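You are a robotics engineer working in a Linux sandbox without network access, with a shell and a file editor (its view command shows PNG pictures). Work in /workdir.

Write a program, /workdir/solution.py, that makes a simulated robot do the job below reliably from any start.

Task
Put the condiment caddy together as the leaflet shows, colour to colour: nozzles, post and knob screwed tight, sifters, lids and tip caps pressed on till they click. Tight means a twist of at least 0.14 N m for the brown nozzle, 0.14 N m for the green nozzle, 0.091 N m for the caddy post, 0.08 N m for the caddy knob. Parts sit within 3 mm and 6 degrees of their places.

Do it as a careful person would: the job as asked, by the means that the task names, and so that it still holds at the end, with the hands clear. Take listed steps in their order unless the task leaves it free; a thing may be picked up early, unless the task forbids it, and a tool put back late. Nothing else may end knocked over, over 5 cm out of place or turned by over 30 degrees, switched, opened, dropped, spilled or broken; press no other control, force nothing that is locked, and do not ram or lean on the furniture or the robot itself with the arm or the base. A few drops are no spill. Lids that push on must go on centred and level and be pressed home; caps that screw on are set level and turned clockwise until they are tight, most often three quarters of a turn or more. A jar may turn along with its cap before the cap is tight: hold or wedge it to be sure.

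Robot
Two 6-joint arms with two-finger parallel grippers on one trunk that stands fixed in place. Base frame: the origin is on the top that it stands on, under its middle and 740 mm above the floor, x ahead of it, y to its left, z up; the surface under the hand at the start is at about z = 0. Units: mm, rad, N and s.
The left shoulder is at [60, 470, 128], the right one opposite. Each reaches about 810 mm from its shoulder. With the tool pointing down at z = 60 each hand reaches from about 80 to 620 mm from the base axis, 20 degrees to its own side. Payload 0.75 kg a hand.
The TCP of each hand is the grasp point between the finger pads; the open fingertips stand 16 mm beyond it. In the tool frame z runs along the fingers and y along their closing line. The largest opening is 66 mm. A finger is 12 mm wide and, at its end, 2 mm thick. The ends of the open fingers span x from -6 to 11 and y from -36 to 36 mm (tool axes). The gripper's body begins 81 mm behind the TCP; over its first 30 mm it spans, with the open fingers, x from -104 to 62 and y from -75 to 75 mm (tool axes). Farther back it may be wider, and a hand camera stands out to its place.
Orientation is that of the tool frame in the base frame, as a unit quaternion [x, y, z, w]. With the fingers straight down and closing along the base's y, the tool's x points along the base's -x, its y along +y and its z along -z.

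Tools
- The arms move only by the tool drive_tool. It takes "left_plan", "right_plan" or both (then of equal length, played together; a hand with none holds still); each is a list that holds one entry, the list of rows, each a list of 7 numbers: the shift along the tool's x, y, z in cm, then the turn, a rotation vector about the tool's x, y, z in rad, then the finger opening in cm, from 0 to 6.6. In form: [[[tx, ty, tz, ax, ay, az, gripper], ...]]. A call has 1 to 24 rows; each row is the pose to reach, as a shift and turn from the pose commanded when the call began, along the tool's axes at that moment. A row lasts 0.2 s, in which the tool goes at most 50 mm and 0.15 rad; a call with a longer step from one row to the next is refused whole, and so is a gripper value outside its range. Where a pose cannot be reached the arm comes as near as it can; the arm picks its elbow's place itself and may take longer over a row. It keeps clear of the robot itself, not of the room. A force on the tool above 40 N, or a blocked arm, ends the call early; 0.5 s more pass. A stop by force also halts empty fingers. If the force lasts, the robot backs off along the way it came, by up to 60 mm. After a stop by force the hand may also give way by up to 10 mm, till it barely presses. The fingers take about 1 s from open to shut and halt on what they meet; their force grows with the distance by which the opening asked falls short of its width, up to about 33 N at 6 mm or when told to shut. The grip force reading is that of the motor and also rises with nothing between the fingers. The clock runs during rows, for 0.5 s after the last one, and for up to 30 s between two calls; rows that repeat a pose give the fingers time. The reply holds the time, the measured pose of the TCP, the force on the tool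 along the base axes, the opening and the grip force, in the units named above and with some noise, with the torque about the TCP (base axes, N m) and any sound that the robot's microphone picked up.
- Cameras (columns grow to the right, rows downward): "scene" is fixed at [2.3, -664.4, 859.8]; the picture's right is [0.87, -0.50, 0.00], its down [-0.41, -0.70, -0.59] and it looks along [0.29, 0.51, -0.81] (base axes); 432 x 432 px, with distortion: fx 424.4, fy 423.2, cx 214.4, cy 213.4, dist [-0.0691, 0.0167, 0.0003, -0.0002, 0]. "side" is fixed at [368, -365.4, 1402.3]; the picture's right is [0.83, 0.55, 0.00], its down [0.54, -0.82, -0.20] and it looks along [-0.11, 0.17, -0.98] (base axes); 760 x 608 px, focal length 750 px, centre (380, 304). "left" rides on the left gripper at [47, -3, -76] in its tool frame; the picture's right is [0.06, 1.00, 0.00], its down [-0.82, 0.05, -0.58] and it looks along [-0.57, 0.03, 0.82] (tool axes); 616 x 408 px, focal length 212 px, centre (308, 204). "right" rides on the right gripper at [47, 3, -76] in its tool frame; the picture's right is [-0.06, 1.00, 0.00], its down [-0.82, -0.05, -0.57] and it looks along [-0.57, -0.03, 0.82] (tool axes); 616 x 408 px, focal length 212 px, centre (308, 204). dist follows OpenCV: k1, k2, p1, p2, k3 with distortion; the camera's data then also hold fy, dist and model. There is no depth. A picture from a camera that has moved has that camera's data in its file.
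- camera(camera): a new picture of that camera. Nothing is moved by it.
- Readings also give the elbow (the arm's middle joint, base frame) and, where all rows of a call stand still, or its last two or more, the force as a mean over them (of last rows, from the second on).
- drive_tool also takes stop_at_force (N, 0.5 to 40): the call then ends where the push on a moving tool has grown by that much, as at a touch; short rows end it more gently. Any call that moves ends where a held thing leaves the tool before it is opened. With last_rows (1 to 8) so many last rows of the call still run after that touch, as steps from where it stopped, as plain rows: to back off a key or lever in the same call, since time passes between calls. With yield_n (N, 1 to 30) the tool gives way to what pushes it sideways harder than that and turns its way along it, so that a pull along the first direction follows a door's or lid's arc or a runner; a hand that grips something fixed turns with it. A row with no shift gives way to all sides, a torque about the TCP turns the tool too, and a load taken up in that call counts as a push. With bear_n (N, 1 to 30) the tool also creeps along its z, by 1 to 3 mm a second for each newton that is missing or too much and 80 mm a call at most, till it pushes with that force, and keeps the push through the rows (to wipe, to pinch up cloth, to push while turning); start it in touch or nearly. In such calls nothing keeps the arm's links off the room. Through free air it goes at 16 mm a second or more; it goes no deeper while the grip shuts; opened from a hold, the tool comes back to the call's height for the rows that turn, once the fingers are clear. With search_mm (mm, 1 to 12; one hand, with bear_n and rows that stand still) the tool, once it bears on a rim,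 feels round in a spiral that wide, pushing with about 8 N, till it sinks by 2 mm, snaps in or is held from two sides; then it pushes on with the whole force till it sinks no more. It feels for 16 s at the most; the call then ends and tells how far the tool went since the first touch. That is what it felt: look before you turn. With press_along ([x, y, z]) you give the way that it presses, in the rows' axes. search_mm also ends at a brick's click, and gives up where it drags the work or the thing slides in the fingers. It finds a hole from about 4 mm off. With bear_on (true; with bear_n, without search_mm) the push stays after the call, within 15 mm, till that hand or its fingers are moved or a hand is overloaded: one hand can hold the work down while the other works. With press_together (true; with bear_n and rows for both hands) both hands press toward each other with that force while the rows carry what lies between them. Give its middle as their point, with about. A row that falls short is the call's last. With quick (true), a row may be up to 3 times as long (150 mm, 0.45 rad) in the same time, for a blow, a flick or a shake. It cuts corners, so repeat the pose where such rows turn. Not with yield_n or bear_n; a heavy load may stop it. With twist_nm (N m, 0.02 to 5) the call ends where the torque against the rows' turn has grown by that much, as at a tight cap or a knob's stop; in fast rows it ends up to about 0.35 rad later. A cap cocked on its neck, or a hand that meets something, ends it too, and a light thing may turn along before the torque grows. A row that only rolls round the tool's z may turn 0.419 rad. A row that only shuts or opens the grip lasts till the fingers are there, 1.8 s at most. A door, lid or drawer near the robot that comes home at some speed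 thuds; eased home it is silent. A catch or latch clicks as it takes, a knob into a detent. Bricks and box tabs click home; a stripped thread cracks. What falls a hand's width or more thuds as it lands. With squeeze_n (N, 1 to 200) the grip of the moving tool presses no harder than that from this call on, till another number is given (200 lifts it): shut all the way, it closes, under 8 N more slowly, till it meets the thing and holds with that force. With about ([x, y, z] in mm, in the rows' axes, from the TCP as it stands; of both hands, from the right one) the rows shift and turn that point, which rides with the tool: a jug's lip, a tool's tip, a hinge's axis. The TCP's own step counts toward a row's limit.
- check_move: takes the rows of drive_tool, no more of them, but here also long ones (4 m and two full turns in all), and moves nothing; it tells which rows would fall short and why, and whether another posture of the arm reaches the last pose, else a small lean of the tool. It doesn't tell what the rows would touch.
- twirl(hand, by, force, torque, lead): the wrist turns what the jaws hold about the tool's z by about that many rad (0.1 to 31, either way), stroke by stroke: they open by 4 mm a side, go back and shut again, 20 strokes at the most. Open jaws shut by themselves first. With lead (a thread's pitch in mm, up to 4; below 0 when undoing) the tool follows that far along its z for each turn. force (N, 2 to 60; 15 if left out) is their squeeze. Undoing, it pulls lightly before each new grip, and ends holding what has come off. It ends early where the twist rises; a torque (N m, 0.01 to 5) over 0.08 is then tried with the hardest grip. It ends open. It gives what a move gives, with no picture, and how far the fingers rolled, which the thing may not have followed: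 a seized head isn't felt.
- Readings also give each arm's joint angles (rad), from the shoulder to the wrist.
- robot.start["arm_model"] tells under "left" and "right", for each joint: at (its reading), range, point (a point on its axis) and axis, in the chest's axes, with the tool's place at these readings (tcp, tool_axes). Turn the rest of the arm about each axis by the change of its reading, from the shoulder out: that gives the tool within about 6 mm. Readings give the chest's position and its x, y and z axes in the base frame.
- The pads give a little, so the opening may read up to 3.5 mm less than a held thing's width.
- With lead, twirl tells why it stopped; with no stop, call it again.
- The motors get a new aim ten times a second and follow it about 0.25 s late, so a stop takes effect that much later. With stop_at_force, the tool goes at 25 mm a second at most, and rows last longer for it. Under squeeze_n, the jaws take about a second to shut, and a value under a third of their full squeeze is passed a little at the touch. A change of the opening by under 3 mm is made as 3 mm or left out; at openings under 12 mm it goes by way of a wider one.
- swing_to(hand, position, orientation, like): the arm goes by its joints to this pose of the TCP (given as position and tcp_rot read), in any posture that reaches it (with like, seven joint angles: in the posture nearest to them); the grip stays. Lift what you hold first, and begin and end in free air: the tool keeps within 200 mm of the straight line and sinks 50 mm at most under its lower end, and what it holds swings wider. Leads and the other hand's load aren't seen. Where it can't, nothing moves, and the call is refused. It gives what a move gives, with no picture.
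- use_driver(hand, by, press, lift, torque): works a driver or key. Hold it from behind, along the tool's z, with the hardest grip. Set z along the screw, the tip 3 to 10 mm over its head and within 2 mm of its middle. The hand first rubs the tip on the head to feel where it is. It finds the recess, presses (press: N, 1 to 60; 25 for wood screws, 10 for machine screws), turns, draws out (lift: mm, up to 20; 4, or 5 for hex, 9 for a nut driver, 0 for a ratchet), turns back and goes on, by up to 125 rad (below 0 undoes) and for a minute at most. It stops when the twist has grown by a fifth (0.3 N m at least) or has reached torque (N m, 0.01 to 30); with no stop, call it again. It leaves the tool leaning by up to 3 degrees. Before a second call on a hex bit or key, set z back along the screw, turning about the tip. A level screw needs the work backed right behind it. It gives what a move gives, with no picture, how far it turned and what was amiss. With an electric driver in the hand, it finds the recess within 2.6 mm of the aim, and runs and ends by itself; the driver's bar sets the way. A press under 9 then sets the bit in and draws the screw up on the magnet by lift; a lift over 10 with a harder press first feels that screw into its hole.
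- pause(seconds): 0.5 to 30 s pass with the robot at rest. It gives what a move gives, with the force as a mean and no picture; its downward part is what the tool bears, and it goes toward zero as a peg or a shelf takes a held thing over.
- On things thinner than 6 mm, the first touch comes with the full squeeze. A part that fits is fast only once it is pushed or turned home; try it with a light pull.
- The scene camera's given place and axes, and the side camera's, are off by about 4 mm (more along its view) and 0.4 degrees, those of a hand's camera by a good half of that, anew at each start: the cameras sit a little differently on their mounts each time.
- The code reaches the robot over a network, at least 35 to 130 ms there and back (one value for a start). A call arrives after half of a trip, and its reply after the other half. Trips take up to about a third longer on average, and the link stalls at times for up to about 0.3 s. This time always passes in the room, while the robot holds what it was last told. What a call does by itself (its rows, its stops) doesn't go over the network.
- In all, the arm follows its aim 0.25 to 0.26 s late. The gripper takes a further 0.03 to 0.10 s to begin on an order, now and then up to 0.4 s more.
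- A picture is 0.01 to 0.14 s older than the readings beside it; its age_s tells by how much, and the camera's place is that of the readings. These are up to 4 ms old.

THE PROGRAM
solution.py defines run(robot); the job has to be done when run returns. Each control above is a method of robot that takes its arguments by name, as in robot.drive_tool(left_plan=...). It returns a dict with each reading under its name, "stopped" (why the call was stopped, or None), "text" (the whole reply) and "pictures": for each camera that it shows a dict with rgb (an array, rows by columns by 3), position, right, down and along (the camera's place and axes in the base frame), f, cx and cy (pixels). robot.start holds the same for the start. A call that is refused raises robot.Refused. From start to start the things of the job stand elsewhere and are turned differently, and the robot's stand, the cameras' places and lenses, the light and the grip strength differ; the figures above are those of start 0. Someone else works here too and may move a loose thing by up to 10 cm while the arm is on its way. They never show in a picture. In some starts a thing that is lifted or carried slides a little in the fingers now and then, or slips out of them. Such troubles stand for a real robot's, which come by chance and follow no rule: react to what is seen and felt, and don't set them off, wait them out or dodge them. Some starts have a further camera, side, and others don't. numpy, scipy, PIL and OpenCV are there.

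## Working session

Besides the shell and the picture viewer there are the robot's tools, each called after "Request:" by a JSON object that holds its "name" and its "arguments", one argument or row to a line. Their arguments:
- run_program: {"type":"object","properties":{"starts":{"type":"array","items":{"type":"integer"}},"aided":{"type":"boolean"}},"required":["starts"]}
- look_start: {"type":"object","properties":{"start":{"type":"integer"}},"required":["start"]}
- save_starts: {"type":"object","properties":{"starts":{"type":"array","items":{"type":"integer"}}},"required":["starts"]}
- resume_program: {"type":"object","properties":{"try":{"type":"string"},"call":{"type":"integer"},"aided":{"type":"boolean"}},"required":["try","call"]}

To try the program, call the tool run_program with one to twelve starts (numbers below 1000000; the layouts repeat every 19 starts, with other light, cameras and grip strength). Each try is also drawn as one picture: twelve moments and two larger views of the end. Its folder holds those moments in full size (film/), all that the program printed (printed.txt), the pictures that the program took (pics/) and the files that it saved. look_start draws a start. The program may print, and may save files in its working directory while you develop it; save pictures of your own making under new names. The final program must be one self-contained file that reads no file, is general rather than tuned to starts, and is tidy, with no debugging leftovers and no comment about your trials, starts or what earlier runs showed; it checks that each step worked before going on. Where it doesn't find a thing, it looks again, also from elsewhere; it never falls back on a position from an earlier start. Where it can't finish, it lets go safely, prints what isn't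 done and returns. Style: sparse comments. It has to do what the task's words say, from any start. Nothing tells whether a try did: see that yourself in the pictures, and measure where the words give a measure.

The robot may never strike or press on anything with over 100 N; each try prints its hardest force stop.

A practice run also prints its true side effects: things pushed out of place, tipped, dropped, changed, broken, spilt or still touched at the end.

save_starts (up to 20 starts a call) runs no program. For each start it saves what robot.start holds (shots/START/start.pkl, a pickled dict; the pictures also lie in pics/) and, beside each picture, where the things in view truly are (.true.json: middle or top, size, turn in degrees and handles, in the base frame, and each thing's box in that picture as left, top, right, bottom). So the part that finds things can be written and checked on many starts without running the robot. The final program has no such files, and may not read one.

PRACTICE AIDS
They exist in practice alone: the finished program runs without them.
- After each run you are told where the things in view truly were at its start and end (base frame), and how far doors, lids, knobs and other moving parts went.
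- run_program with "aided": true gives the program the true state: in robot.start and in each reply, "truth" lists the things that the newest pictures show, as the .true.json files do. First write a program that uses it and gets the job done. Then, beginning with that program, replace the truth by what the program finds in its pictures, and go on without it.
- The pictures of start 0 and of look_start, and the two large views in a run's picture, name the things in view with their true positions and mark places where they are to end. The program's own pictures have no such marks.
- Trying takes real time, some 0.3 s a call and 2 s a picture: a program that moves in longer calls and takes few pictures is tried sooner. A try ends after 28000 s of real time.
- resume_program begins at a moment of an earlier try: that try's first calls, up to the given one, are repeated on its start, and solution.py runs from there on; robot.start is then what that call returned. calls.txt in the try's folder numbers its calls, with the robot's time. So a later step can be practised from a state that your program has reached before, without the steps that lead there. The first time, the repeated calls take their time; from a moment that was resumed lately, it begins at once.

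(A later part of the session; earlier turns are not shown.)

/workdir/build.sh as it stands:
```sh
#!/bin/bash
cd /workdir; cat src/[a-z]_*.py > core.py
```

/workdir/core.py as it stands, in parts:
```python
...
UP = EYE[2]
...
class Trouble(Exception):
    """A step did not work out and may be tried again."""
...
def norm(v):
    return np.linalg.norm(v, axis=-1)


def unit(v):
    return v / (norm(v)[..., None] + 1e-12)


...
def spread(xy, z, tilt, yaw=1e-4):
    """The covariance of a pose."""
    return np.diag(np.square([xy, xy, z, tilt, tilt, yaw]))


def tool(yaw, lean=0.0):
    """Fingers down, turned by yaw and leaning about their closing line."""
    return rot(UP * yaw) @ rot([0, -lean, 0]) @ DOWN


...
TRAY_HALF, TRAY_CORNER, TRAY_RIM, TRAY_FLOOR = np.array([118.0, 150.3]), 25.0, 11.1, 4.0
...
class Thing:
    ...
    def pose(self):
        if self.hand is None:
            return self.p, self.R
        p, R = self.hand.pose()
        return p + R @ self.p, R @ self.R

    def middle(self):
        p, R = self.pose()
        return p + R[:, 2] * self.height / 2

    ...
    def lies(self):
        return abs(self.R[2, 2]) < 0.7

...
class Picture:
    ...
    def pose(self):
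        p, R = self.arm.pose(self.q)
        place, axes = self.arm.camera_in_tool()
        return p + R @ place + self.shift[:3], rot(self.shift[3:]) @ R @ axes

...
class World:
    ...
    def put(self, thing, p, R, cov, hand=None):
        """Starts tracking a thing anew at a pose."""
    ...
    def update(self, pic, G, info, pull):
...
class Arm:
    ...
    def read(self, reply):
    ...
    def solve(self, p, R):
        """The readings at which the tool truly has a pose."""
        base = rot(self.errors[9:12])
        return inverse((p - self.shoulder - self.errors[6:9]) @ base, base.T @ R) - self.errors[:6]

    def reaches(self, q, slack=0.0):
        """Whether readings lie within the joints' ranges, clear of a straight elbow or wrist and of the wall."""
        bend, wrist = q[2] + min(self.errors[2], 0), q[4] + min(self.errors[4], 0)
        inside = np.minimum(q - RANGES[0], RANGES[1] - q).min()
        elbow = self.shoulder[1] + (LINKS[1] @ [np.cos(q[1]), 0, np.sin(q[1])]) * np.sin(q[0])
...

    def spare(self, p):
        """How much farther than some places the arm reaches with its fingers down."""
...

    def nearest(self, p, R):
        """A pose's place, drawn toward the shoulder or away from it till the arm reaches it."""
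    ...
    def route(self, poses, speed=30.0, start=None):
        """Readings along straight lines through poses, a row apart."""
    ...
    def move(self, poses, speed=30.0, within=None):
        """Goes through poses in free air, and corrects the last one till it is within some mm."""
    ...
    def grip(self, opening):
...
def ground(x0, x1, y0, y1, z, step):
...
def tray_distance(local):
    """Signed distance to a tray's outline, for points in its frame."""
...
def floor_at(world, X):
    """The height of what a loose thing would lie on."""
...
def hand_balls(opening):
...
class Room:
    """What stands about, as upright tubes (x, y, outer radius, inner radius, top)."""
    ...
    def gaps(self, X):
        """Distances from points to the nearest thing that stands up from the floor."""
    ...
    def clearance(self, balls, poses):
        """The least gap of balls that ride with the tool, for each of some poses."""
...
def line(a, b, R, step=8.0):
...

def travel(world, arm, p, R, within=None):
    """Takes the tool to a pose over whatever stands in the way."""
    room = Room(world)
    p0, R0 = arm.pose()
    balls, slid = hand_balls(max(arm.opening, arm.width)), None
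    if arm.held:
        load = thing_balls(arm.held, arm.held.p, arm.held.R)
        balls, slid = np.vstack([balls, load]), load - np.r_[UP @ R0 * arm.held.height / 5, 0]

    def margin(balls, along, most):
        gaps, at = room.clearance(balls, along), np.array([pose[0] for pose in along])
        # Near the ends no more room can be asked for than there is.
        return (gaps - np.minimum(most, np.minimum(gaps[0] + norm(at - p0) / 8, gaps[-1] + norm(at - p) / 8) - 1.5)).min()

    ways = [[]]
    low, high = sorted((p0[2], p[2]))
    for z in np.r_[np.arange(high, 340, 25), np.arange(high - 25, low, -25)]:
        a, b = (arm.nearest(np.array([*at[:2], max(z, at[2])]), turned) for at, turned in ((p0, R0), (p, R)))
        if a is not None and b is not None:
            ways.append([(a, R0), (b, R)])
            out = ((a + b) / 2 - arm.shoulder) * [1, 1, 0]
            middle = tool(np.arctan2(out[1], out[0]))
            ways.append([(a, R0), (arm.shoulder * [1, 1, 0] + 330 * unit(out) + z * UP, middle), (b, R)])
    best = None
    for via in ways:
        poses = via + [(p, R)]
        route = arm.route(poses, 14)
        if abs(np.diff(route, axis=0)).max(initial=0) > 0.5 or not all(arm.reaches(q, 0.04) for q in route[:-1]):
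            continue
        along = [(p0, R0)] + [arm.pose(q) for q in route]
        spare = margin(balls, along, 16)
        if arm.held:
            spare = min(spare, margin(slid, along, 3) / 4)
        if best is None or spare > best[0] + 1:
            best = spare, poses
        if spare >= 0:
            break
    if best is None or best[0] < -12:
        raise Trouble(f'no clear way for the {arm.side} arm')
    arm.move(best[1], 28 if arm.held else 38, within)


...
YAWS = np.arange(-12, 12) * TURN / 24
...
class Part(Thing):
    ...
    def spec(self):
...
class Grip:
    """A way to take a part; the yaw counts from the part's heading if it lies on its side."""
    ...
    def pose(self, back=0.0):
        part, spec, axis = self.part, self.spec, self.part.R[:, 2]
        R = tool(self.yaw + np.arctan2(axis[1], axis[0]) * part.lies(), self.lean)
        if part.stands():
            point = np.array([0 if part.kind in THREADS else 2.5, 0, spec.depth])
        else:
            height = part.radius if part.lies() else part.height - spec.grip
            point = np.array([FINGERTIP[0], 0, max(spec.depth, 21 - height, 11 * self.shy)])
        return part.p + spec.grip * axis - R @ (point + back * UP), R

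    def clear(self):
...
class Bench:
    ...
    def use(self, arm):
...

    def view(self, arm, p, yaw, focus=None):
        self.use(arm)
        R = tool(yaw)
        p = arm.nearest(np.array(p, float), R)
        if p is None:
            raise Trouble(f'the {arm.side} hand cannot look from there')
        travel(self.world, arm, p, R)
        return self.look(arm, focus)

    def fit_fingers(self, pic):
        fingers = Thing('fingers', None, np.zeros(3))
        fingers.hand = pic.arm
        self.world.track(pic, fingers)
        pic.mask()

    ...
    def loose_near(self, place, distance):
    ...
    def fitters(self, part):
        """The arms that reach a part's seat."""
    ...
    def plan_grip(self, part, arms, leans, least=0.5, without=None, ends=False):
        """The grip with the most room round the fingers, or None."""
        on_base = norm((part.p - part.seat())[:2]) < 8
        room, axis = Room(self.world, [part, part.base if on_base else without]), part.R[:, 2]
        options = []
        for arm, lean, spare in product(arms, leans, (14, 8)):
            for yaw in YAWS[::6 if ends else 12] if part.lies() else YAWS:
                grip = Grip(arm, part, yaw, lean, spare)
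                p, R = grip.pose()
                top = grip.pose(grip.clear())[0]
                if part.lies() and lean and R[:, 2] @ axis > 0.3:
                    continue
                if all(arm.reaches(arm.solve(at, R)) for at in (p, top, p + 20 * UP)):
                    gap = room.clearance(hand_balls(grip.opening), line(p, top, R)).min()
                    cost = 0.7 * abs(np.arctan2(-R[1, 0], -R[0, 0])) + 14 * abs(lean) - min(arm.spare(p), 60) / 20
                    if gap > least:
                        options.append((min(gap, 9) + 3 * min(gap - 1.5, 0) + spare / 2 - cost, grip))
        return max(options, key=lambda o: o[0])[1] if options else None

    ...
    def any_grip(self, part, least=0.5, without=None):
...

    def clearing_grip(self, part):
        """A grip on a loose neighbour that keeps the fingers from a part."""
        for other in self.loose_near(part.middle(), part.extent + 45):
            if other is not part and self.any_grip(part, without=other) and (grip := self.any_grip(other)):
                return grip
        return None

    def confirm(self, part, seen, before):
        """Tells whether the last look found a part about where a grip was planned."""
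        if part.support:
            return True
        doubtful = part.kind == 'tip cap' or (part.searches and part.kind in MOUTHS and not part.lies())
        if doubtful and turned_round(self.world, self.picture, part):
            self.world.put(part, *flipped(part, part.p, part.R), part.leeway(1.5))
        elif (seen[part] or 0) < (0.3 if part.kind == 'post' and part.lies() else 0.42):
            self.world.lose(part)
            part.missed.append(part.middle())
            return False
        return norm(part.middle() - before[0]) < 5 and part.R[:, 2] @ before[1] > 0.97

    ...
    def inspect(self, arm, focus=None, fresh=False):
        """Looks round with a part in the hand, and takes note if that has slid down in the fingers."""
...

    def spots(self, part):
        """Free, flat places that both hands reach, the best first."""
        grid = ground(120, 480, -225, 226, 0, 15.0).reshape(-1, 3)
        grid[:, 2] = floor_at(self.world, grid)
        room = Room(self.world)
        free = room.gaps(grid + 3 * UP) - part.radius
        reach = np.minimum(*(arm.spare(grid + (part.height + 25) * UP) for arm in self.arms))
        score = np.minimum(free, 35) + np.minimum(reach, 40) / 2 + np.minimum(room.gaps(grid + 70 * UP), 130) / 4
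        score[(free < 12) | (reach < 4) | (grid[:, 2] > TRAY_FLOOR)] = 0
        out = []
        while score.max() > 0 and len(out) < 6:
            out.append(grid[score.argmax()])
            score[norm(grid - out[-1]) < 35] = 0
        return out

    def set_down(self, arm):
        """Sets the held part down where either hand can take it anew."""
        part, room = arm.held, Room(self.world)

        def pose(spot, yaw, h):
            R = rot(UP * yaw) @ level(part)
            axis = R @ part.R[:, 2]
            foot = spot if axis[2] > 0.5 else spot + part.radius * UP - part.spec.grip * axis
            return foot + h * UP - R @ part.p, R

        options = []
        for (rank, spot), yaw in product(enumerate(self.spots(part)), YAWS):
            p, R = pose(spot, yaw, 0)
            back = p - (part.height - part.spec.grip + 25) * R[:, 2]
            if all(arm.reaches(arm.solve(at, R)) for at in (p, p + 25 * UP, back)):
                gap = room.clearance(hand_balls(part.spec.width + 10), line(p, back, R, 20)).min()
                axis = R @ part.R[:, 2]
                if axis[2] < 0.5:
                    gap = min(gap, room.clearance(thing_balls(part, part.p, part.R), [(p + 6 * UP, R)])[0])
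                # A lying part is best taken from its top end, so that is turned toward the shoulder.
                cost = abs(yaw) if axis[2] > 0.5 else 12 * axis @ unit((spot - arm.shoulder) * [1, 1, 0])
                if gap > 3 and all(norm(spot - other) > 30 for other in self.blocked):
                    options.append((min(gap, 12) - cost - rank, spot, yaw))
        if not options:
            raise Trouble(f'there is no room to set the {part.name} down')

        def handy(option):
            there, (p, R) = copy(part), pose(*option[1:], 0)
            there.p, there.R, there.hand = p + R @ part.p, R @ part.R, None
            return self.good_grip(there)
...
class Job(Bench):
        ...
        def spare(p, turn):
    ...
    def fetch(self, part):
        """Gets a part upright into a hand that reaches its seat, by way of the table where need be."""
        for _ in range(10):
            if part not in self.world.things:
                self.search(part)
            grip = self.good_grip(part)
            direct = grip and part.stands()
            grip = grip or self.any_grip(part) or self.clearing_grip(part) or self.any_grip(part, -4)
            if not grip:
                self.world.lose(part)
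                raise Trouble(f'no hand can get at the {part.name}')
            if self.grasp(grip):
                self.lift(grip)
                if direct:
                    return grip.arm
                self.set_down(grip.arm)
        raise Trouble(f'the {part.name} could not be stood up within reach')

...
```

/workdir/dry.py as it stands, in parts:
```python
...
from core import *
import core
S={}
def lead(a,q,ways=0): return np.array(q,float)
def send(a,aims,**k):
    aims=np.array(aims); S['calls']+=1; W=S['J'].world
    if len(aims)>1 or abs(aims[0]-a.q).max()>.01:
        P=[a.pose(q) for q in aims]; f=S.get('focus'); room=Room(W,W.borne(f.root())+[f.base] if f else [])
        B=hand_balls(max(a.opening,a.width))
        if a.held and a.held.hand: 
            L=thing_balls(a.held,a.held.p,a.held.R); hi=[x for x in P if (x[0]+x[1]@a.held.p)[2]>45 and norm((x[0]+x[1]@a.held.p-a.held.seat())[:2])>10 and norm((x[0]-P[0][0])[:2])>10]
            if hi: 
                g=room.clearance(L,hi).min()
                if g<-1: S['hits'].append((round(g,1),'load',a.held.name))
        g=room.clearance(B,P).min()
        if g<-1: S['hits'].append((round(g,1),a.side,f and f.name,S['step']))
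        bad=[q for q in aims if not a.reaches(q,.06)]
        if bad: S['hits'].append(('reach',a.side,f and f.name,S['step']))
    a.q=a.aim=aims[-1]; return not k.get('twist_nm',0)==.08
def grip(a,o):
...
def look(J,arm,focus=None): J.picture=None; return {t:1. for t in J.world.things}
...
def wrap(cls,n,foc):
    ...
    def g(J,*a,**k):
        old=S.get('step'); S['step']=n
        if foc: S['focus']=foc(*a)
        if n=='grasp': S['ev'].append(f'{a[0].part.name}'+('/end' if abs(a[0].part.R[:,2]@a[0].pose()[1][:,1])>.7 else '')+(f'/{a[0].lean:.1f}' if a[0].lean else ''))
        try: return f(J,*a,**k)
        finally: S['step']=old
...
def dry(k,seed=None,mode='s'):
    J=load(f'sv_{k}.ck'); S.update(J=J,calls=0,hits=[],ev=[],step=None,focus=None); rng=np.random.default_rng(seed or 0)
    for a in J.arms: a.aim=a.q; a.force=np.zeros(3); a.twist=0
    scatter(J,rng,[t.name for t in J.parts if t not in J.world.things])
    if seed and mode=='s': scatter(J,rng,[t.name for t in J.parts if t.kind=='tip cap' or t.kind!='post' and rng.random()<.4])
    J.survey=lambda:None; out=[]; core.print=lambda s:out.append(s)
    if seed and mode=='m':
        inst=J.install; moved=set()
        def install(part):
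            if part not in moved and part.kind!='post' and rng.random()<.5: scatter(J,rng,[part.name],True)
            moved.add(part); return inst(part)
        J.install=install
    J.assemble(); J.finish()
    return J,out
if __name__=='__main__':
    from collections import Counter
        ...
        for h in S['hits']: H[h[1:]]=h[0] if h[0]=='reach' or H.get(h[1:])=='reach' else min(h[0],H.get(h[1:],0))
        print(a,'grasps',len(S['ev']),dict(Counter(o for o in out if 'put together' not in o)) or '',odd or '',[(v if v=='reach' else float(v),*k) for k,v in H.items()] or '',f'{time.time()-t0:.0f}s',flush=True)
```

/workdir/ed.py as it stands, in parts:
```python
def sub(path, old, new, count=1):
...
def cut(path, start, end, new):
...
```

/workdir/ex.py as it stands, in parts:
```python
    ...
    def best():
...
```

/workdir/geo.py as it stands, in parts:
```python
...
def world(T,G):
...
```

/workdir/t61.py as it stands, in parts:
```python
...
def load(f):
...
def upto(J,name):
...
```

```bash
cd /workdir && python3 - <<'E'
from ed import *
cut('f','    def view(self','    def fit_fingers','''    def view(self, arm, p, yaw, focus=None):
        """Looks down from a place, with the hand turned as near to a yaw as it can be."""
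        self.use(arm)
        for turn in 0, 0.5, -0.5, 1.2, -1.2, 2, -2:
            R = tool(yaw + turn)
            at = arm.nearest(np.array(p, float), R)
            if at is not None and (way := find_way(self.world, arm, at, R)):
                arm.move(way, 28 if arm.held else 38)
                return self.look(arm, focus)
        raise Trouble(f'the {arm.side} hand cannot look from there')

''')
sub('e','''def travel(world, arm, p, R, within=None):
    """Takes the tool to a pose over whatever stands in the way."""
''','''def find_way(world, arm, p, R):
    """Poses that take the tool to a pose over whatever stands in the way, or None."""
''')
cut('e','    ways = [[]]','    best = None','''    ways, detours = [[]], []
    low, high = sorted((p0[2], p[2]))
    for z in np.r_[np.arange(high, 340, 25), np.arange(high - 25, low, -25)]:
        a, b = (arm.nearest(np.array([*at[:2], max(z, at[2])]), turned) for at, turned in ((p0, R0), (p, R)))
        if a is not None and b is not None:
            out = unit(((a + b) / 2 - arm.shoulder) * [1, 1, 0])
            middle, (far, near) = tool(np.arctan2(out[1], out[0])), ([*arm.shoulder[:2], z] + mm * out for mm in (330, 260))
            ways += [[(a, R0), (b, R)], [(a, R0), (far, middle), (b, R)]]
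            detours.append([(a, R0), (near, R0), (near, middle), (near, R), (b, R)])
''')
sub('e','    for via in ways:\n','    for via in ways + detours:\n')
cut('e','    if best is None or best[0] < -12:',None,'''    return best[1] if best and best[0] > -12 else None


def travel(world, arm, p, R, within=None):
    way = find_way(world, arm, p, R)
    if not way:
        raise Trouble(f'no clear way for the {arm.side} arm')
    arm.move(way, 28 if arm.held else 38, within)
''')
cut('f','    def spots(self','    def set_down','''    def spots(self, arm, part):
        """Free, flat places that a hand reaches, and one that can fit the part; the best first."""
        grid = ground(120, 480, -525, 526, 0, 15.0).reshape(-1, 3)
        grid[:, 2] = floor_at(self.world, grid)
        room, above = Room(self.world), grid + (part.height + 25) * UP
        free = room.gaps(grid + 3 * UP) - part.radius
        reach = np.minimum(arm.spare(above), np.max([other.spare(above) for other in self.fitters(part)], 0))
        score = np.minimum(free, 35) + np.minimum(reach, 40) / 2 + np.minimum(room.gaps(grid + 70 * UP), 130) / 4
        score += 50 - abs(norm((grid - arm.shoulder)[:, :2]) - 370) / 20 - norm(grid - part.middle()) / 60
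        score[(free < 12) | (reach < 4) | (grid[:, 2] > TRAY_FLOOR)] = 0
        out = []
        while score.max() > 0 and len(out) < 10:
            out.append(grid[score.argmax()])
            score[norm(grid - out[-1]) < 35] = 0
        return out

''')
sub('f','enumerate(self.spots(part))','enumerate(self.spots(arm, part))')
E
./build.sh; cat > dryall.sh <<'E'
#!/bin/bash
# dryall.sh mode from to
export OMP_NUM_THREADS=1
python3 dry.py $1 $(seq $2 2 $3) > v/d1.txt 2>&1 & python3 dry.py $1 $(seq $(($2+1)) 2 $3) > v/d2.txt 2>&1; wait
cat v/d1.txt v/d2.txt | sort -n > v/d.txt
awk '{n++; g+=$3} END{print n" layouts, mean grasps",g/n}' v/d.txt; grep -c "Not done" v/d.txt; grep -E '[{[]|Error' v/d.txt | sed -E "s/\(-[0-9.]+, '(left|right)', None, 'bring_near'\)//; s/\[\]//; s/Setback: //g; s/ tip cap/ cap/g" | grep -E '[{[]|Error' | cut -c1-${4:-330}
E
chmod +x dryall.sh; ./dryall.sh s 0 18
```

```text
19 layouts, mean grasps 28.7368
0
3 grasps 29  ['green cap/end']  9s
7 grasps 29  ['brown cap/end'] [(-2.3, 'left', 'green cap', 'grasp')] 8s
12 grasps 32  ['brown cap/end']  11s
13 grasps 31  ['brown cap/end']  11s
14 grasps 28  ['green cap/end']  8s
16 grasps 28  ['green cap/end']  7s
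18 grasps 30  ['green cap/end']  10s
```

```bash
cd /workdir && python3 - <<'E'
from ed import *
sub('f',"cost = 0.7 * abs(np.arctan2(-R[1, 0], -R[0, 0])) + 14 * abs(lean) - min(arm.spare(p), 60) / 20\n","cost = 0.7 * abs(np.arctan2(-R[1, 0], -R[0, 0])) + 14 * abs(lean) + 4 * grip.endwise\n                    cost -= min(arm.spare(p), 60) / 20\n")
E
./build.sh; time ./dryall.sh s 19 114
```

```text
96 layouts, mean grasps 29.0521
1
24 grasps 29   [, (-2.4, 'left', 'green cap', 'grasp')] 9s
25 grasps 28  ['brown cap/end'] [, (-1.3, 'left', 'green cap', 'grasp')] 9s
28 grasps 30   [(-1.0, 'left', 'green cap', 'grasp')] 11s
29 grasps 27   [(-2.4, 'right', 'brown cap', 'grasp')] 8s
31 grasps 30   [(-4.2, 'left', 'grey sifter', 'grasp')] 11s
39 grasps 28  ['green cap/end']  12s
40 grasps 30   [(-5.1, 'right', 'brown cap', 'grasp')] 9s
46 grasps 32  ['green cap/end'] [(-6.1, 'right', 'brown cap', 'grasp')] 14s
47 grasps 30   [(-3.1, 'left', 'green cap', 'grasp'), (-8.2, 'right', 'brown cap', 'grasp')] 10s
56 grasps 31  ['brown cap/end/0.3']  10s
57 grasps 30   [(-4.1, 'left', 'green cap', 'grasp')] 9s
58 grasps 27   [(-8.2, 'right', 'yellow shaker', 'insert')] 10s
59 grasps 30  ['brown cap/end/0.3']  10s
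63 grasps 27  ['brown cap/end']  9s
64 grasps 29  ['brown cap/end/0.8'] [(-2.0, 'right', 'brown cap', 'grasp')] 8s
68 grasps 31  ['brown cap/end']  9s
70 grasps 30   [(-5.9, 'right', 'brown cap', 'grasp')] 10s
71 grasps 27   [(-2.5, 'right', 'brown cap', 'grasp')] 8s
76 grasps 30  ['brown cap/end'] [(-2.5, 'left', 'green cap', 'grasp')] 11s
79 grasps 31  ['brown cap/end'] [(-1.8, 'left', 'green cap', 'grasp')] 12s
81 grasps 25 {'no hand can get at the brown cap.': 5, 'Not done: brown cap.': 1}   10s
83 grasps 28   [(-1.6, 'left', 'green cap', 'grasp')] 9s
84 grasps 32  ['green cap/end/-0.3'] [(-3.1, 'left', 'green cap', 'grasp')] 11s
87 grasps 30   [, (-2.4, 'left', 'green cap', 'grasp'), (-3.8, 'right', 'brown cap', 'grasp')] 10s
88 grasps 30  ['brown cap/end/0.8'] [(-10.1, 'right', 'brown cap', 'grasp')] 10s
89 grasps 30  ['brown cap/end']  12s
91 grasps 32  ['brown cap/end']  12s
97 grasps 31   [(-1.8, 'right', 'brown cap', None)] 10s
99 grasps 31  ['green cap/end']  11s
106 grasps 30   [, (-7.6, 'right', 'brown cap', 'grasp')] 9s
108 grasps 31  ['green cap/end']  10s
109 grasps 29   [(-1.9, 'right', 'brown cap', 'grasp')] 7s
110 grasps 28  ['green cap/end'] [(-2.4, 'left', 'green cap', 'grasp')] 9s
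112 grasps 28   [, (-27.5, 'left', 'green cap', 'grasp')] 9s
113 grasps 30   [(-7.5, 'right', 'brown cap', 'grasp')] 11s
real	7m39.792s
user	14m43.527s
sys	0m23.557s
```

```bash
cd /workdir && python3 - <<'E'
s=open('dry.py').read()
s=s.replace("""        if g<-1: S['hits'].append((round(g,1),a.side,f and f.name,S['step']))
""","""        if g<-1:
            i=room.clearance(B,P).argmin(); k=np.argmin([room.clearance(B[j:j+1],P[i:i+1])[0] for j in range(len(B))]); X=P[i][0]+P[i][1]@B[k,:3]
            what='floor' if room.gaps(X)-B[k,3]>g+.01 else 'rim' if X[2]-B[k,3]<12 and min(abs(tray_distance((X-t.p)@t.R)+2.5) for t in room.trays)<B[k,3]+3 else 'leaflet' if (room.back+.5*X[2]-X[0])*.89-B[k,3]<g+.01 else 'mast' if norm(X[:2])-60-B[k,3]<g+.01 else min((t for t in W.things if t.pieces and t is not f),key=lambda t:norm((t.p-X)[:2])-t.radius*(t.kind!='caddy')).name
            fr=[x.name for x in traceback.extract_stack() if 'core' in x.filename][-3:]
            S['hits'].append((round(g,1),f and f.name,'>'.join(fr),what,f'ball{k}',f'{i}/{len(P)}'))
""").replace("import core\n","import core,traceback\n",1)
open('dry.py','w').write(s)
E
export OMP_NUM_THREADS=1; (python3 dry.py s 7 24 31 40 46 47 58 > v/d1.txt & python3 dry.py s 70 88 106 112 113 97 > v/d2.txt; wait); cat v/d1.txt v/d2.txt | sed -E "s/\(-[0-9.]+, None[^)]*\)//g" | cut -c1-400; python3 t64.py s 81 brown | tail -3 | cut -c1-300
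```

```text
Traceback (most recent call last):
  File "/workdir/dry.py", line 85, in <module>
    J,out=dry(k,seed,sys.argv[1]); C=Counter(e.split('/')[0] for e in S['ev'])
          ~~~^^^^^^^^^^^^^^^^^^^^
  File "/workdir/dry.py", line 79, in dry
    J.assemble(); J.finish()
    ~~~~~~~~~~^^
  File "/workdir/core.py", line 2045, in assemble
    self.attempt(partial(self.install, part), 5, lambda: part.done)
    ~~~~~~~~~~~~^^^^^^^^^^^^^^^^^^^^^^^^^^^^^^^^^^^^^^^^^^^^^^^^^^^
  File "/workdir/core.py", line 2032, in attempt
    return step()
  File "/workdir/core.py", line 1941, in install
    arm = self.fetch(part)
  File "/workdir/core.py", line 1751, in fetch
    if self.grasp(grip):
       ~~~~~~~~~~^^^^^^
  File "/workdir/dry.py", line 47, in g
    try: return f(J,*a,**k)
                ~^^^^^^^^^^
  File "/workdir/core.py", line 1529, in grasp
    arm.move([grip.pose(grip.clear()), grip.pose()], 10, 1)
    ~~~~~~~~^^^^^^^^^^^^^^^^^^^^^^^^^^^^^^^^^^^^^^^^^^^^^^^
  File "/workdir/core.py", line 798, in move
    if not self.send(aims):
           ~~~~~~~~~^^^^^^
  File "/workdir/dry.py", line 25, in send
    a.q=a.aim=aims[-1]; return not k.get('twist_nm',0)==.08
                                   ^^^^^
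AttributeError: 'numpy.int64' object has no attribute 'get'
Traceback (most recent call last):
  File "/workdir/dry.py", line 85, in <module>
    J,out=dry(k,seed,sys.argv[1]); C=Counter(e.split('/')[0] for e in S['ev'])
          ~~~^^^^^^^^^^^^^^^^^^^^
  File "/workdir/dry.py", line 79, in dry
    J.assemble(); J.finish()
    ~~~~~~~~~~^^
  File "/workdir/core.py", line 2045, in assemble
    self.attempt(partial(self.install, part), 5, lambda: part.done)
    ~~~~~~~~~~~~^^^^^^^^^^^^^^^^^^^^^^^^^^^^^^^^^^^^^^^^^^^^^^^^^^^
  File "/workdir/core.py", line 2032, in attempt
    return step()
  File "/workdir/core.py", line 1941, in install
    arm = self.fetch(part)
  File "/workdir/core.py", line 1751, in fetch
    if self.grasp(grip):
       ~~~~~~~~~~^^^^^^
  File "/workdir/dry.py", line 47, in g
    try: return f(J,*a,**k)
                ~^^^^^^^^^^
  File "/workdir/core.py", line 1523, in grasp
    if not self.confirm(part, self.view(arm, above, np.arctan2(-R[1, 0], -R[0, 0]), part), before):
                              ~~~~~~~~~^^^^^^^^^^^^^^^^^^^^^^^^^^^^^^^^^^^^^^^^^^^^^^^^^^
  File "/workdir/core.py", line 1348, in view
    arm.move(way, 28 if arm.held else 38)
    ~~~~~~~~^^^^^^^^^^^^^^^^^^^^^^^^^^^^^
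  File "/workdir/core.py", line 798, in move
    if not self.send(aims):
           ~~~~~~~~~^^^^^^
  File "/workdir/dry.py", line 25, in send
    a.q=a.aim=aims[-1]; return not k.get('twist_nm',0)==.08
                                   ^^^^^
AttributeError: 'numpy.int64' object has no attribute 'get'
Traceback (most recent call last):
  File "/workdir/t64.py", line 17, in <module>
    J,out=dry(k%19,k if k>18 else None,sys.argv[1]); print(out,S['hits'][:5],'caddy',J.caddy.p.round())
          ~~~^^^^^^^^^^^^^^^^^^^^^^^^^^^^^^^^^^^^^^
  File "/workdir/dry.py", line 79, in dry
    J.assemble(); J.finish()
    ~~~~~~~~~~^^
  File "/workdir/core.py", line 2045, in assemble
    self.attempt(partial(self.install, part), 5, lambda: part.done)
    ~~~~~~~~~~~~^^^^^^^^^^^^^^^^^^^^^^^^^^^^^^^^^^^^^^^^^^^^^^^^^^^
  File "/workdir/core.py", line 2032, in attempt
    return step()
  File "/workdir/core.py", line 1940, in install
    self.bring_near()
    ~~~~~~~~~~~~~~~^^
  File "/workdir/dry.py", line 47, in g
    try: return f(J,*a,**k)
                ~^^^^^^^^^^
  File "/workdir/core.py", line 1713, in bring_near
    arm.move([(caddy.p + stud, R)], 8, 0.9)
    ~~~~~~~~^^^^^^^^^^^^^^^^^^^^^^^^^^^^^^^
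  File "/workdir/core.py", line 798, in move
    if not self.send(aims):
           ~~~~~~~~~^^^^^^
  File "/workdir/dry.py", line 25, in send
    a.q=a.aim=aims[-1]; return not k.get('twist_nm',0)==.08
                                   ^^^^^
AttributeError: 'numpy.int64' object has no attribute 'get'
```

```bash
cd /workdir && sed -i 's/def send(a,aims,\*\*k):/def send(a,aims,**kw):/; s/return not k.get(/return not kw.get(/' dry.py
export OMP_NUM_THREADS=1; (python3 dry.py s 7 24 31 40 46 47 58 > v/d1.txt 2>&1 & python3 dry.py s 70 88 106 112 113 97 > v/d2.txt 2>&1; wait); cat v/d1.txt v/d2.txt | sed -E "s/\(-[0-9.]+, None[^)]*\)//g" | cut -c1-400; python3 t64.py s 81 brown 2>&1| tail -3 | cut -c1-300
```

```text
7 grasps 29   [(-2.3, 'green tip cap', 'fetch>grasp>move', 'rim', 'ball19', '3/4')] 7s
24 grasps 29   [, , (-2.4, 'green tip cap', 'fetch>grasp>move', 'rim', 'ball2', '2/3')] 9s
31 grasps 30   [(-4.2, 'grey sifter', 'grasp>view>move', 'green cruet', 'ball11', '15/17'), (-4.1, 'grey sifter', 'grasp>travel>move', 'green cruet', 'ball13', '0/5')] 10s
40 grasps 30   [(-5.1, 'brown tip cap', 'grasp>view>move', 'socket', 'ball15', '25/27'), (-1.6, 'brown tip cap', 'grasp>travel>move', 'socket', 'ball15', '0/17')] 8s
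46 grasps 32  ['green tip cap/end'] [(-6.1, 'brown tip cap', 'grasp>view>move', 'socket', 'ball35', '19/21'), (-1.8, 'brown tip cap', 'grasp>travel>move', 'socket', 'ball35', '0/6')] 12s
47 grasps 30   [(-3.1, 'green tip cap', 'fetch>grasp>move', 'rim', 'ball0', '3/4'), (-8.2, 'brown tip cap', 'grasp>view>move', 'socket', 'ball35', '22/23'), (-4.8, 'brown tip cap', 'grasp>travel>move', 'socket', 'ball35', '0/7')] 10s
58 grasps 27   [(-8.2, 'yellow shaker', 'aim_at_seat>travel>move', 'brown cruet', 'ball8', '1/44')] 10s
70 grasps 30   [(-5.9, 'brown tip cap', 'grasp>view>move', 'socket', 'ball35', '25/27'), (-2.0, 'brown tip cap', 'grasp>travel>move', 'socket', 'ball35', '0/5')] 11s
88 grasps 30  ['brown tip cap/end/0.8'] [(-10.1, 'brown tip cap', 'grasp>view>move', 'socket', 'ball34', '23/24'), (-6.2, 'brown tip cap', 'grasp>travel>move', 'socket', 'ball34', '0/10')] 9s
106 grasps 30   [, , (-7.6, 'brown tip cap', 'grasp>view>move', 'socket', 'ball44', '15/16'), (-1.8, 'brown tip cap', 'grasp>travel>move', 'socket', 'ball44', '0/11')] 8s
112 grasps 28   [, , (-26.2, 'green tip cap', 'grasp>view>move', 'knob', 'ball52', '26/27'), (-27.5, 'green tip cap', 'grasp>travel>move', 'knob', 'ball52', '0/44')] 9s
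113 grasps 30   [(-7.5, 'brown tip cap', 'grasp>view>move', 'socket', 'ball50', '13/14'), (-1.9, 'brown tip cap', 'grasp>travel>move', 'socket', 'ball15', '5/16')] 10s
97 grasps 31   [(-1.8, 'brown tip cap', 'fetch>lift>move', 'socket', 'ball12', '0/3')] 9s
left brown nozzle [364. 217.  22.] [0. 0. 1.] yaw 0.0 lean 0 47 q [-0.71  0.32  1.87  0.05  0.95 -0.7 ]
right brown nozzle [150.  60.  18.] [0. 0. 1.] yaw 0.0 lean 0 47 q [1.39 0.77 1.09 0.03 1.29 1.4 ]
['Setback: no hand can get at the brown tip cap.', 'Setback: no hand can get at the brown tip cap.', 'Setback: no hand can get at the brown tip cap.', 'Setback: no hand can get at the brown tip cap.', 'Setback: no hand can get at the brown tip cap.', 'Not done: brown tip cap.'] [(np.float64(-4.1), N
```

```bash
cd /workdir && python3 - <<'E'
from ed import *
cut('f','    def view(self','    def fit_fingers','''    def view(self, arm, p, yaw, focus=None):
        """Looks down from a place; the hand goes higher or turns otherwise where it has no room."""
        self.use(arm)
        room, balls = Room(self.world), hand_balls(max(arm.opening, arm.width))
        for rise, turn in sorted(product((0, 30, 60, 90), (0, 0.5, -0.5, 1.2, -1.2, 2, -2)), key=lambda o: o[0] / 50 + abs(o[1])):
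            R = tool(yaw + turn)
            at = arm.nearest(p + rise * UP, R)
            if at is not None and room.clearance(balls, [(at, R)])[0] > 5 and (way := find_way(self.world, arm, at, R)):
                arm.move(way, 38)
                return self.look(arm, focus)
        raise Trouble(f'the {arm.side} hand cannot look from there')

''')
E
./build.sh; cat > t65.py <<'E'
from dry import *
def pic(J,out='v/a.png',marks=()):
    im=np.full((560,1400,3),255,np.uint8); f=lambda p:(int(700-p[1]),int(540-p[0]))
    for x,y,r,_,top in Room(J.world).tubes: cv2.circle(im,f((x,y)),int(r),(0,0,255) if top>100 else (0,150,0) if top>45 else (150,150,150))
    for t in J.world.things:
        if t.kind=='tray': cv2.rectangle(im,f(t.p[:2]+TRAY_HALF),f(t.p[:2]-TRAY_HALF),(255,0,0))
        elif t.lies() and not t.hand: cv2.arrowedLine(im,f(t.p),f(t.p+t.R[:,2]*t.height),(255,0,255),2)
    for m in marks: cv2.drawMarker(im,f(m),(0,0,0))
    cv2.imwrite(out,im)
if __name__=='__main__':
    k=int(sys.argv[2]); rec=Job.recover
    def r2(J):
        pic(J); t=[t for t in J.parts if not t.done][0]; print(t.name,t.middle().round(),t.R[:,2].round(2),[ (a.spare(t.middle()).round()) for a in J.arms],[o.name for o in J.loose_near(t.middle(),t.extent+45)])
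        J.world.put(t,t.p,t.R,spread(1,1,.01))
        for wo in [None]+[o for o in J.loose_near(t.middle(),150) if o is not t]:
            for least in(.5,-2,-4,-8,-20):
                g=J.any_grip(t,least,wo)
                if g: print(wo and wo.name,least,g.arm.side,round(g.yaw,2),g.lean,'other:',wo and bool(J.any_grip(wo))); break
        sys.exit()
    Job.recover=r2
    dry(k%19,k if k>18 else None,sys.argv[1])
E
OMP_NUM_THREADS=1 python3 t65.py s 81
```

```text
brown tip cap [ 448. -192.   13.] [-0.82 -0.57  0.  ] [np.float64(-174.0), np.float64(110.0)] ['post']
None -20 right 1.57 0 other: None
post -2 right 1.57 0 other: True
```

View /workdir/v/a.png

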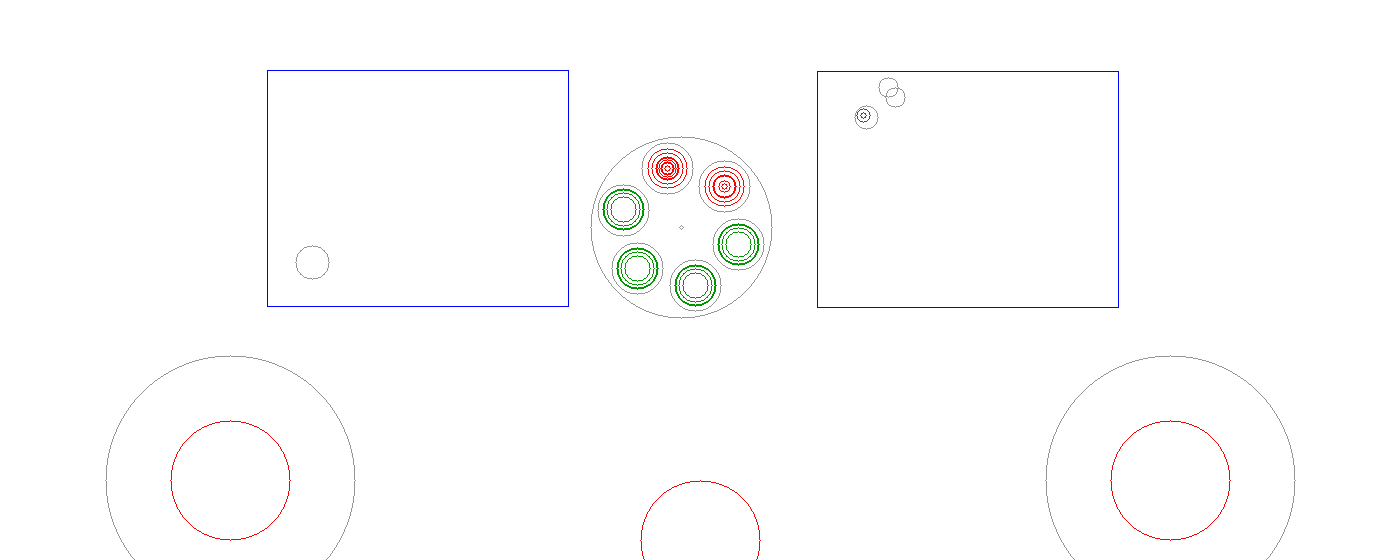

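```bash
cd /workdir && python3 - <<'E'
from ed import *
sub('f',"max(spec.depth, 21 - height, 11 * self.shy)","max(spec.depth, 21 - height, (11 + 4 * self.endwise) * self.shy)")
cut('f','    def clearing_grip','    def confirm','''    def clearing_grip(self, part, least):
        """A grip on a part, or else on a loose neighbour that keeps the fingers from it."""
        if grip := self.any_grip(part, least):
            return grip
        for other in self.loose_near(part.middle(), part.extent + 70):
            if other is not part and self.any_grip(part, least, other) and (grip := self.any_grip(other, least)):
                return grip
        return None

''')
sub('g',"grip = grip or self.any_grip(part) or self.clearing_grip(part) or self.any_grip(part, -4)","grip = grip or self.clearing_grip(part, 0.5) or self.clearing_grip(part, -4)")
E
./build.sh; sed -i 's/ | sed -E "s\/\\(-\[0-9.\]+, .(left|right)., None, .bring_near.\\)\/\/;/ | sed -E "s\/\\(-[0-9.]+, None[^)]*\\)(, )?\/\/g;/' dryall.sh; tail -1 dryall.sh; time ./dryall.sh m 120 200
```

```text
awk '{n++; g+=$3} END{print n" layouts, mean grasps",g/n}' v/d.txt; grep -c "Not done" v/d.txt; grep -E '[{[]|Error' v/d.txt | sed -E "s/\(-[0-9.]+, None[^)]*\)(, )?//g; s/\[\]//; s/Setback: //g; s/ tip cap/ cap/g" | grep -E '[{[]|Error' | cut -c1-${4:-330}
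81 layouts, mean grasps 28.7531
0
121 grasps 29   [(-2.3, 'green cap', 'fetch>grasp>move', 'rim', 'ball19', '3/4')] 8s
126 grasps 32  ['brown cap/end']  12s
129 grasps 31  ['brown cap/end']  13s
136 grasps 29  ['green cap/end']  12s
140 grasps 28   [(-2.3, 'green cap', 'fetch>grasp>move', 'rim', 'ball19', '3/4')] 10s
145 grasps 32  ['brown cap/end/-0.8']  13s
146 grasps 31  ['brown cap/end']  12s
148 grasps 31  ['brown cap/end']  12s
155 grasps 29  ['green cap/end']  10s
159 grasps 28   [(-2.3, 'green cap', 'fetch>grasp>move', 'rim', 'ball19', '3/4')] 8s
161 grasps 31  ['brown cap/end']  9s
164 grasps 34  ['green cap/end', 'brown cap/end']  12s
174 grasps 29  ['green cap/end']  9s
177 grasps 26 {'no clear way for the left arm.': 1} ['green cap/end'] [('reach', 'left', 'green cap', None)] 10s
180 grasps 31  ['green cap/end']  9s
183 grasps 33  ['green cap/end', 'brown cap/end']  11s
184 grasps 31  ['brown cap/end']  12s
193 grasps 29  ['green cap/end']  12s
199 grasps 31  ['green cap/end']  11s
real	6m48.437s
user	12m52.336s
sys	0m18.262s
```

```bash
cd /workdir && export OMP_NUM_THREADS=1; python3 t64.py m 177 "green tip" 2>&1 | cut -c1-300 | head; cat > t66.py <<'E'
from t61 import *
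J=load('sv_7.ck'); part=upto(J,'green tip cap'); print(part.middle(),part.R[:,2],[t.p for t in J.world.things if t.kind=='tray'],J.caddy.p)
room=Room(J.world,[part]); arm=J.arms[0]
for yaw,lean,sp in product(YAWS[::6],(0,.3,-.3,.78,-.78),(14,8)):
    g=Grip(arm,part,yaw,lean,sp); p,R=g.pose(); top=g.pose(g.clear())[0]; B=hand_balls(g.opening)
    gs=[room.clearance(B[i:i+1],line(p,top,R)).min() for i in range(len(B))]
    if min(gs)>-9: print(round(yaw,2),lean,sp,round(min(gs),1),B[np.argmin(gs)],all(arm.reaches(arm.solve(at,R)) for at in(p,top,p+20*UP)))
E
python3 t66.py
```

```text
left green tip cap [234. 127.   9.] [1.   0.01 0.  ] yaw 1.57 lean 0 32.5 q [-1.09  0.27  1.93 -0.    0.94 -2.73]
left green tip cap [345. 255.  13.] [-0.71  0.71  0.  ] yaw 0.0 lean -0.79 31.5 q [-0.54  0.02  2.64 -2.58  0.33 -0.41]
  TROUBLE set_down no clear way for the left arm ['set_down:1665', 'travel:1213'] [(array([336., 264.,  41.]), array([-0.54, -0.08,  2.63, -2.35,  0.25, -0.65]))]
  TROUBLE set_down no clear way for the left arm ['set_down:1665', 'travel:1213'] [(array([335., 264.,  65.]), array([-0.54, -0.17,  2.6 , -1.86,  0.18, -1.16]))]
left green tip cap [345. 255.  16.] [0. 0. 1.] yaw 0.0 lean 0 31.5 q [-0.64  0.21  2.03 -0.    0.91 -0.69]
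['Setback: no clear way for the left arm.', 'The caddy is put together.'] [(np.float64(-4.4), None, 'install>bring_near>move', 'caddy', 'ball23', '3/4'), (np.float64(-4.5), None, 'install>bring_near>move', 'caddy', 'ball22', '9/10'), (np.float64(-4.5), None, 'bring_near>release>relax', 'caddy', 'bal
[296.96 205.25  13.26] [-0.65  0.76 -0.  ] [array([300.26, 335.35,   0.01]), array([ 299.71, -215.09,   -0.01])] [296.01  57.74  -0.01]
-3.14 0 14 1.0 [  0.5  -17.05  14.5    1.8 ] True
-3.14 0 8 3.0 [  0.5  -14.05  14.5    1.8 ] True
-3.14 0.3 14 0.6 [  0.5  -17.05  14.5    1.8 ] True
-3.14 0.3 8 2.5 [  0.5  -14.05  14.5    1.8 ] True
-3.14 0.78 14 1.4 [  0.5  -17.05  14.5    1.8 ] False
-3.14 0.78 8 2.9 [  0.5  -14.05  14.5    1.8 ] False
-1.57 0 14 -2.3 [  4.   -20.55  14.5    1.8 ] True
-1.57 0 8 0.9 [  7.5  -17.55  14.5    1.8 ] True
-1.57 0.3 14 -3.3 [  7.5  -20.55  14.5    1.8 ] True
-1.57 0.3 8 -0.3 [  7.5  -17.55  14.5    1.8 ] True
-1.57 -0.3 14 -2.1 [  4.   -20.55  14.5    1.8 ] True
-1.57 -0.3 8 1.5 [  4.   -17.55  14.5    1.8 ] True
-1.57 -0.78 14 -2.0 [  0.5  -20.55  14.5    1.8 ] True
-1.57 -0.78 8 1.6 [  4.   -17.55  14.5    1.8 ] True
0.0 0 14 0.6 [ 7.5  17.05 14.5   1.8 ] False
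0.0 0 8 2.5 [ 7.5  14.05 14.5   1.8 ] False
0.0 0.3 14 1.3 [ 7.5  17.05 14.5   1.8 ] False
0.0 0.3 8 2.0 [ 8.   15.75  8.    3.  ] False
0.0 -0.3 14 0.2 [ 7.5  17.05 14.5   1.8 ] False
0.0 -0.3 8 2.1 [ 7.5  14.05 14.5   1.8 ] False
0.0 -0.78 14 1.6 [ 7.5  17.05 14.5   1.8 ] False
0.0 -0.78 8 2.9 [ 7.5  14.05 14.5   1.8 ] False
1.57 0 14 -2.3 [ 0.5  20.55 14.5   1.8 ] True
1.57 0 8 0.9 [ 0.5  17.55 14.5   1.8 ] True
1.57 0.3 14 -2.3 [ 4.   20.55 14.5   1.8 ] True
1.57 0.3 8 1.5 [ 4.   17.55 14.5   1.8 ] True
1.57 -0.3 14 -4.7 [ -6.  64. -92.  17.] True
1.57 -0.3 8 -1.7 [ -6.  64. -92.  17.] True
1.57 0.78 14 -1.8 [ 4.   20.55 14.5   1.8 ] True
1.57 0.78 8 1.4 [ 4.   17.55 14.5   1.8 ] True
```

```bash
cd /workdir && python3 - <<'E'
from ed import *
sub('f',"""                # A lying part is best taken from its top end, so that is turned toward the shoulder.
                cost = abs(yaw) if axis[2] > 0.5 else 12 * axis @ unit((spot - arm.shoulder) * [1, 1, 0])
""","""                # A lying part is best taken from its top end, so that is turned partly toward the shoulder.
                cost = abs(yaw) if axis[2] > 0.5 else 12 * abs(axis @ unit((spot - arm.shoulder) * [1, 1, 0]) + 0.4)
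""")
sub('f',"for at in (p, top, p + 20 * UP)):","for at in (p, top, p + (20 + 40 * abs(lean)) * UP)):")
sub('f',"[:, :2]) - 370) / 20","[:, :2]) - 400) / 20")
s=open('dry.py').read()
s=s.replace("    a.q=a.aim=aims[-1];","    a.width=a.opening or a.width; a.q=a.aim=aims[-1];")
s=s.replace("(f'/{a[0].lean:.1f}' if a[0].lean else ''))","(f'/{a[0].lean:.1f}' if a[0].lean else '')); q=a[0].arm.solve(*a[0].pose()); S['q5']+=[round(float(q[4]),2)]*bool(q[4]<.5)")
s=s.replace("S.update(J=J,","S.update(q5=[],J=J,").replace("odd or '',[(v","odd or '',S['q5'] or '',[(v")
s=s.replace("B=hand_balls(max(a.opening,a.width))","B=hand_balls(a.opening or a.width)")
open('dry.py','w').write(s)
E
./build.sh; time ./dryall.sh s 0 75
```

```text
76 layouts, mean grasps 28.9474
0
3 grasps 29  ['green cap/end']   9s
4 grasps 29   [0.31]  9s
12 grasps 32  ['green cap/end', 'brown cap/end']   10s
13 grasps 31  ['brown cap/end']   10s
22 grasps 30   [0.38]  9s
25 grasps 28  ['brown cap/end']   8s
28 grasps 30   [0.41]  10s
39 grasps 28  ['green cap/end']   11s
45 grasps 27   [0.46]  7s
46 grasps 32  ['green cap/end']   12s
53 grasps 30   [0.29]  11s
56 grasps 31  ['brown cap/end/0.3']   10s
57 grasps 30   [0.48]  9s
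58 grasps 27    [(-8.2, 'yellow shaker', 'aim_at_seat>travel>move', 'brown cruet', 'ball8', '1/44')] 11s
59 grasps 30  ['brown cap/end/0.3']   10s
61 grasps 29   [0.49]  9s
62 grasps 28   [0.44]  9s
63 grasps 27  ['brown cap/end'] [0.33]  10s
64 grasps 29  ['brown cap/end/0.8']   9s
68 grasps 31  ['brown cap/end']   9s
real	5m40.450s
user	10m54.060s
sys	0m16.360s
```

```bash
cd /workdir && cat > t67.py <<'E'
from dry import *
fw=core.find_way
def f2(W,arm,p,R):
    w=fw(W,arm,p,R)
    if arm.held:
        room=Room(W); B=hand_balls(max(arm.opening,arm.width)); print(arm.pose()[0].round(),arm.q.round(2),'->',p.round(),[x[0].round() for x in w],[t.p.round() for t in J_().parts if t.name=='brown cruet'])
        print(room.clearance(B,[arm.pose()]+[arm.pose(q) for q in arm.route(w,14)]).round(1))
        p0,R0=arm.pose(); print([ (z,arm.reaches(arm.solve(p0+z*UP,R0)),room.clearance(B,[(p0+z*UP,R0)]).round(1)) for z in range(0,150,20)]); sys.exit()
    return w
J_=lambda:S['J']; core.find_way=f2
dry(58%19,58,'s')
E
OMP_NUM_THREADS=1 python3 t67.py
```

```text
[ 382. -285.   72.] [0.5  0.16 1.91 0.06 1.09 1.8 ] -> [260. -13. 141.] [array([ 382., -285.,   91.]), array([ 224., -268.,   91.]), array([ 224., -268.,   91.]), array([ 224., -268.,   91.]), array([260., -13., 141.]), array([260., -13., 141.])] [array([ 374., -251.,    4.])]
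[11.  11.3 11.3  0.  -8.2 -8.3 -5.7  4.9 14.  25.6 37.3 49.2 57.7 58.6 61.3 61.4 61.6 61.  59.7 58.6 57.7 56.9 56.4 56.  55.9 56.  56.3 56.4 56.6 56.9 57.5 58.3 59.3 58.4 57.7 57.1 56.7 56.4 56.4
 56.2 56.  55.5 57.6 60.4 64.2 65.7 68.5 63.8 57.3 52.9 50.7 51.1 52.8 54.6 58.5 64.4 71.9 80.7 90.5 92.7 92.7]
[(0, True, array([11.])), (20, True, array([11.3])), (40, True, array([11.8])), (60, True, array([18.5])), (80, True, array([30.8])), (100, True, array([47.3])), (120, True, array([65.8])), (140, True, array([84.9]))]
```

```bash
cd /workdir && cat > t67.py <<'E'
from dry import *
import inspect
src=inspect.getsource(core.find_way).replace("        if best is None or spare","        if arm.held: print(len(via),[int(x[0][2]) for x in via[:1]],round(margin(balls,along,16),1),round(spare,1),np.argmin(room.clearance(slid,along)),len(along),room.clearance(slid,along)[:8].round(1))\n        if best is None or spare").replace("    return best[1] if","    if arm.held: sys.exit()\n    return best[1] if")
core.sys=sys; exec(src.replace('print(','__builtins__["print"]('),core.__dict__)
dry(58%19,58,'s')
E
OMP_NUM_THREADS=1 python3 t67.py 2>&1 | head -40
```

```text
0 [] -21.5 -21.5 8 23 [ -7.5 -20.6 -18.4 -21.7 -17.8  -3.9 -12.9 -23.8]
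2 [140] -14.5 -14.5 8 29 [ -7.5  -7.5  -7.5  -7.5  -7.5  -7.5 -20.6 -18.4]
3 [140] -10.1 -10.1 8 40 [ -7.5  -7.5  -7.5  -7.5  -7.5  -7.5 -13.7 -16. ]
2 [165] -6.9 -6.9 1 32 [-7.5 -7.5 -7.5 -7.5 -7.5 -7.5 -7.5  0.7]
3 [165] -6.9 -6.9 1 43 [-7.5 -7.5 -7.5 -7.5 -7.5 -7.5 -7.5  0.7]
2 [190] -6.8 -6.8 0 36 [-7.5 -7.5 -7.5 -7.5 -7.5 -7.5 -7.5  0.7]
3 [190] -6.8 -6.8 0 47 [-7.5 -7.5 -7.5 -7.5 -7.5 -7.5 -7.5  0.7]
2 [215] -6.7 -6.7 0 40 [-7.5 -7.5 -7.5 -7.5 -7.5 -7.5 -7.5  0.7]
3 [215] -6.7 -6.7 0 51 [-7.5 -7.5 -7.5 -7.5 -7.5 -7.5 -7.5  0.7]
2 [240] -6.6 -6.6 0 44 [-7.5 -7.5 -7.5 -7.5 -7.5 -7.5 -7.5  0.5]
3 [240] -6.6 -6.6 0 55 [-7.5 -7.5 -7.5 -7.5 -7.5 -7.5 -7.5  0.5]
2 [265] -7.2 -7.2 0 46 [-7.5 -7.5 -7.5 -7.5 -7.5 -7.5 -7.4  0.9]
3 [265] -7.2 -7.2 0 57 [-7.5 -7.5 -7.5 -7.5 -7.5 -7.5 -7.4  0.9]
2 [290] -7.0 -7.0 1 49 [-7.5 -7.5 -7.5 -7.5 -7.5 -7.5 -7.5  0.7]
3 [290] -7.0 -7.0 1 59 [-7.5 -7.5 -7.5 -7.5 -7.5 -7.5 -7.5  0.7]
2 [315] -7.0 -7.0 0 52 [-7.5 -7.5 -7.5 -7.5 -7.5 -7.5 -7.5  0.7]
3 [315] -7.0 -7.0 0 62 [-7.5 -7.5 -7.5 -7.5 -7.5 -7.5 -7.5  0.7]
2 [115] -20.5 -20.5 7 28 [ -7.5  -7.5  -7.5  -7.5  -7.5 -20.6 -18.4 -21.7]
3 [115] -15.4 -15.4 7 39 [ -7.5  -7.5  -7.5  -7.5  -7.5 -13.7 -16.  -18.3]
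2 [90] -18.7 -18.7 5 26 [ -7.5  -7.5  -7.5 -20.6 -18.4 -21.7 -17.8  -3.9]
3 [90] -17.2 -17.2 5 37 [ -7.5  -7.5  -7.5 -13.7 -16.  -18.3 -14.9 -13.7]
5 [140] -7.7 -7.7 6 64 [ -7.5  -7.5  -7.5  -7.5  -7.5  -7.5 -11.1  -5.8]
5 [165] -6.9 -6.9 1 67 [-7.5 -7.5 -7.5 -7.5 -7.5 -7.5 -7.5  0.7]
5 [190] -6.8 -6.8 0 71 [-7.5 -7.5 -7.5 -7.5 -7.5 -7.5 -7.5  0.7]
5 [265] -7.2 -7.2 0 81 [-7.5 -7.5 -7.5 -7.5 -7.5 -7.5 -7.4  0.9]
5 [290] -7.0 -7.0 1 83 [-7.5 -7.5 -7.5 -7.5 -7.5 -7.5 -7.5  0.7]
5 [315] -7.0 -7.0 0 85 [-7.5 -7.5 -7.5 -7.5 -7.5 -7.5 -7.5  0.7]
5 [115] -7.8 -7.8 5 63 [ -7.5  -7.5  -7.5  -7.5  -7.5 -11.1  -5.8   0.2]
5 [90] -5.0 -5.0 3 61 [ -7.5  -7.5  -7.5 -11.1  -5.8   0.2  10.1  21.7]
```

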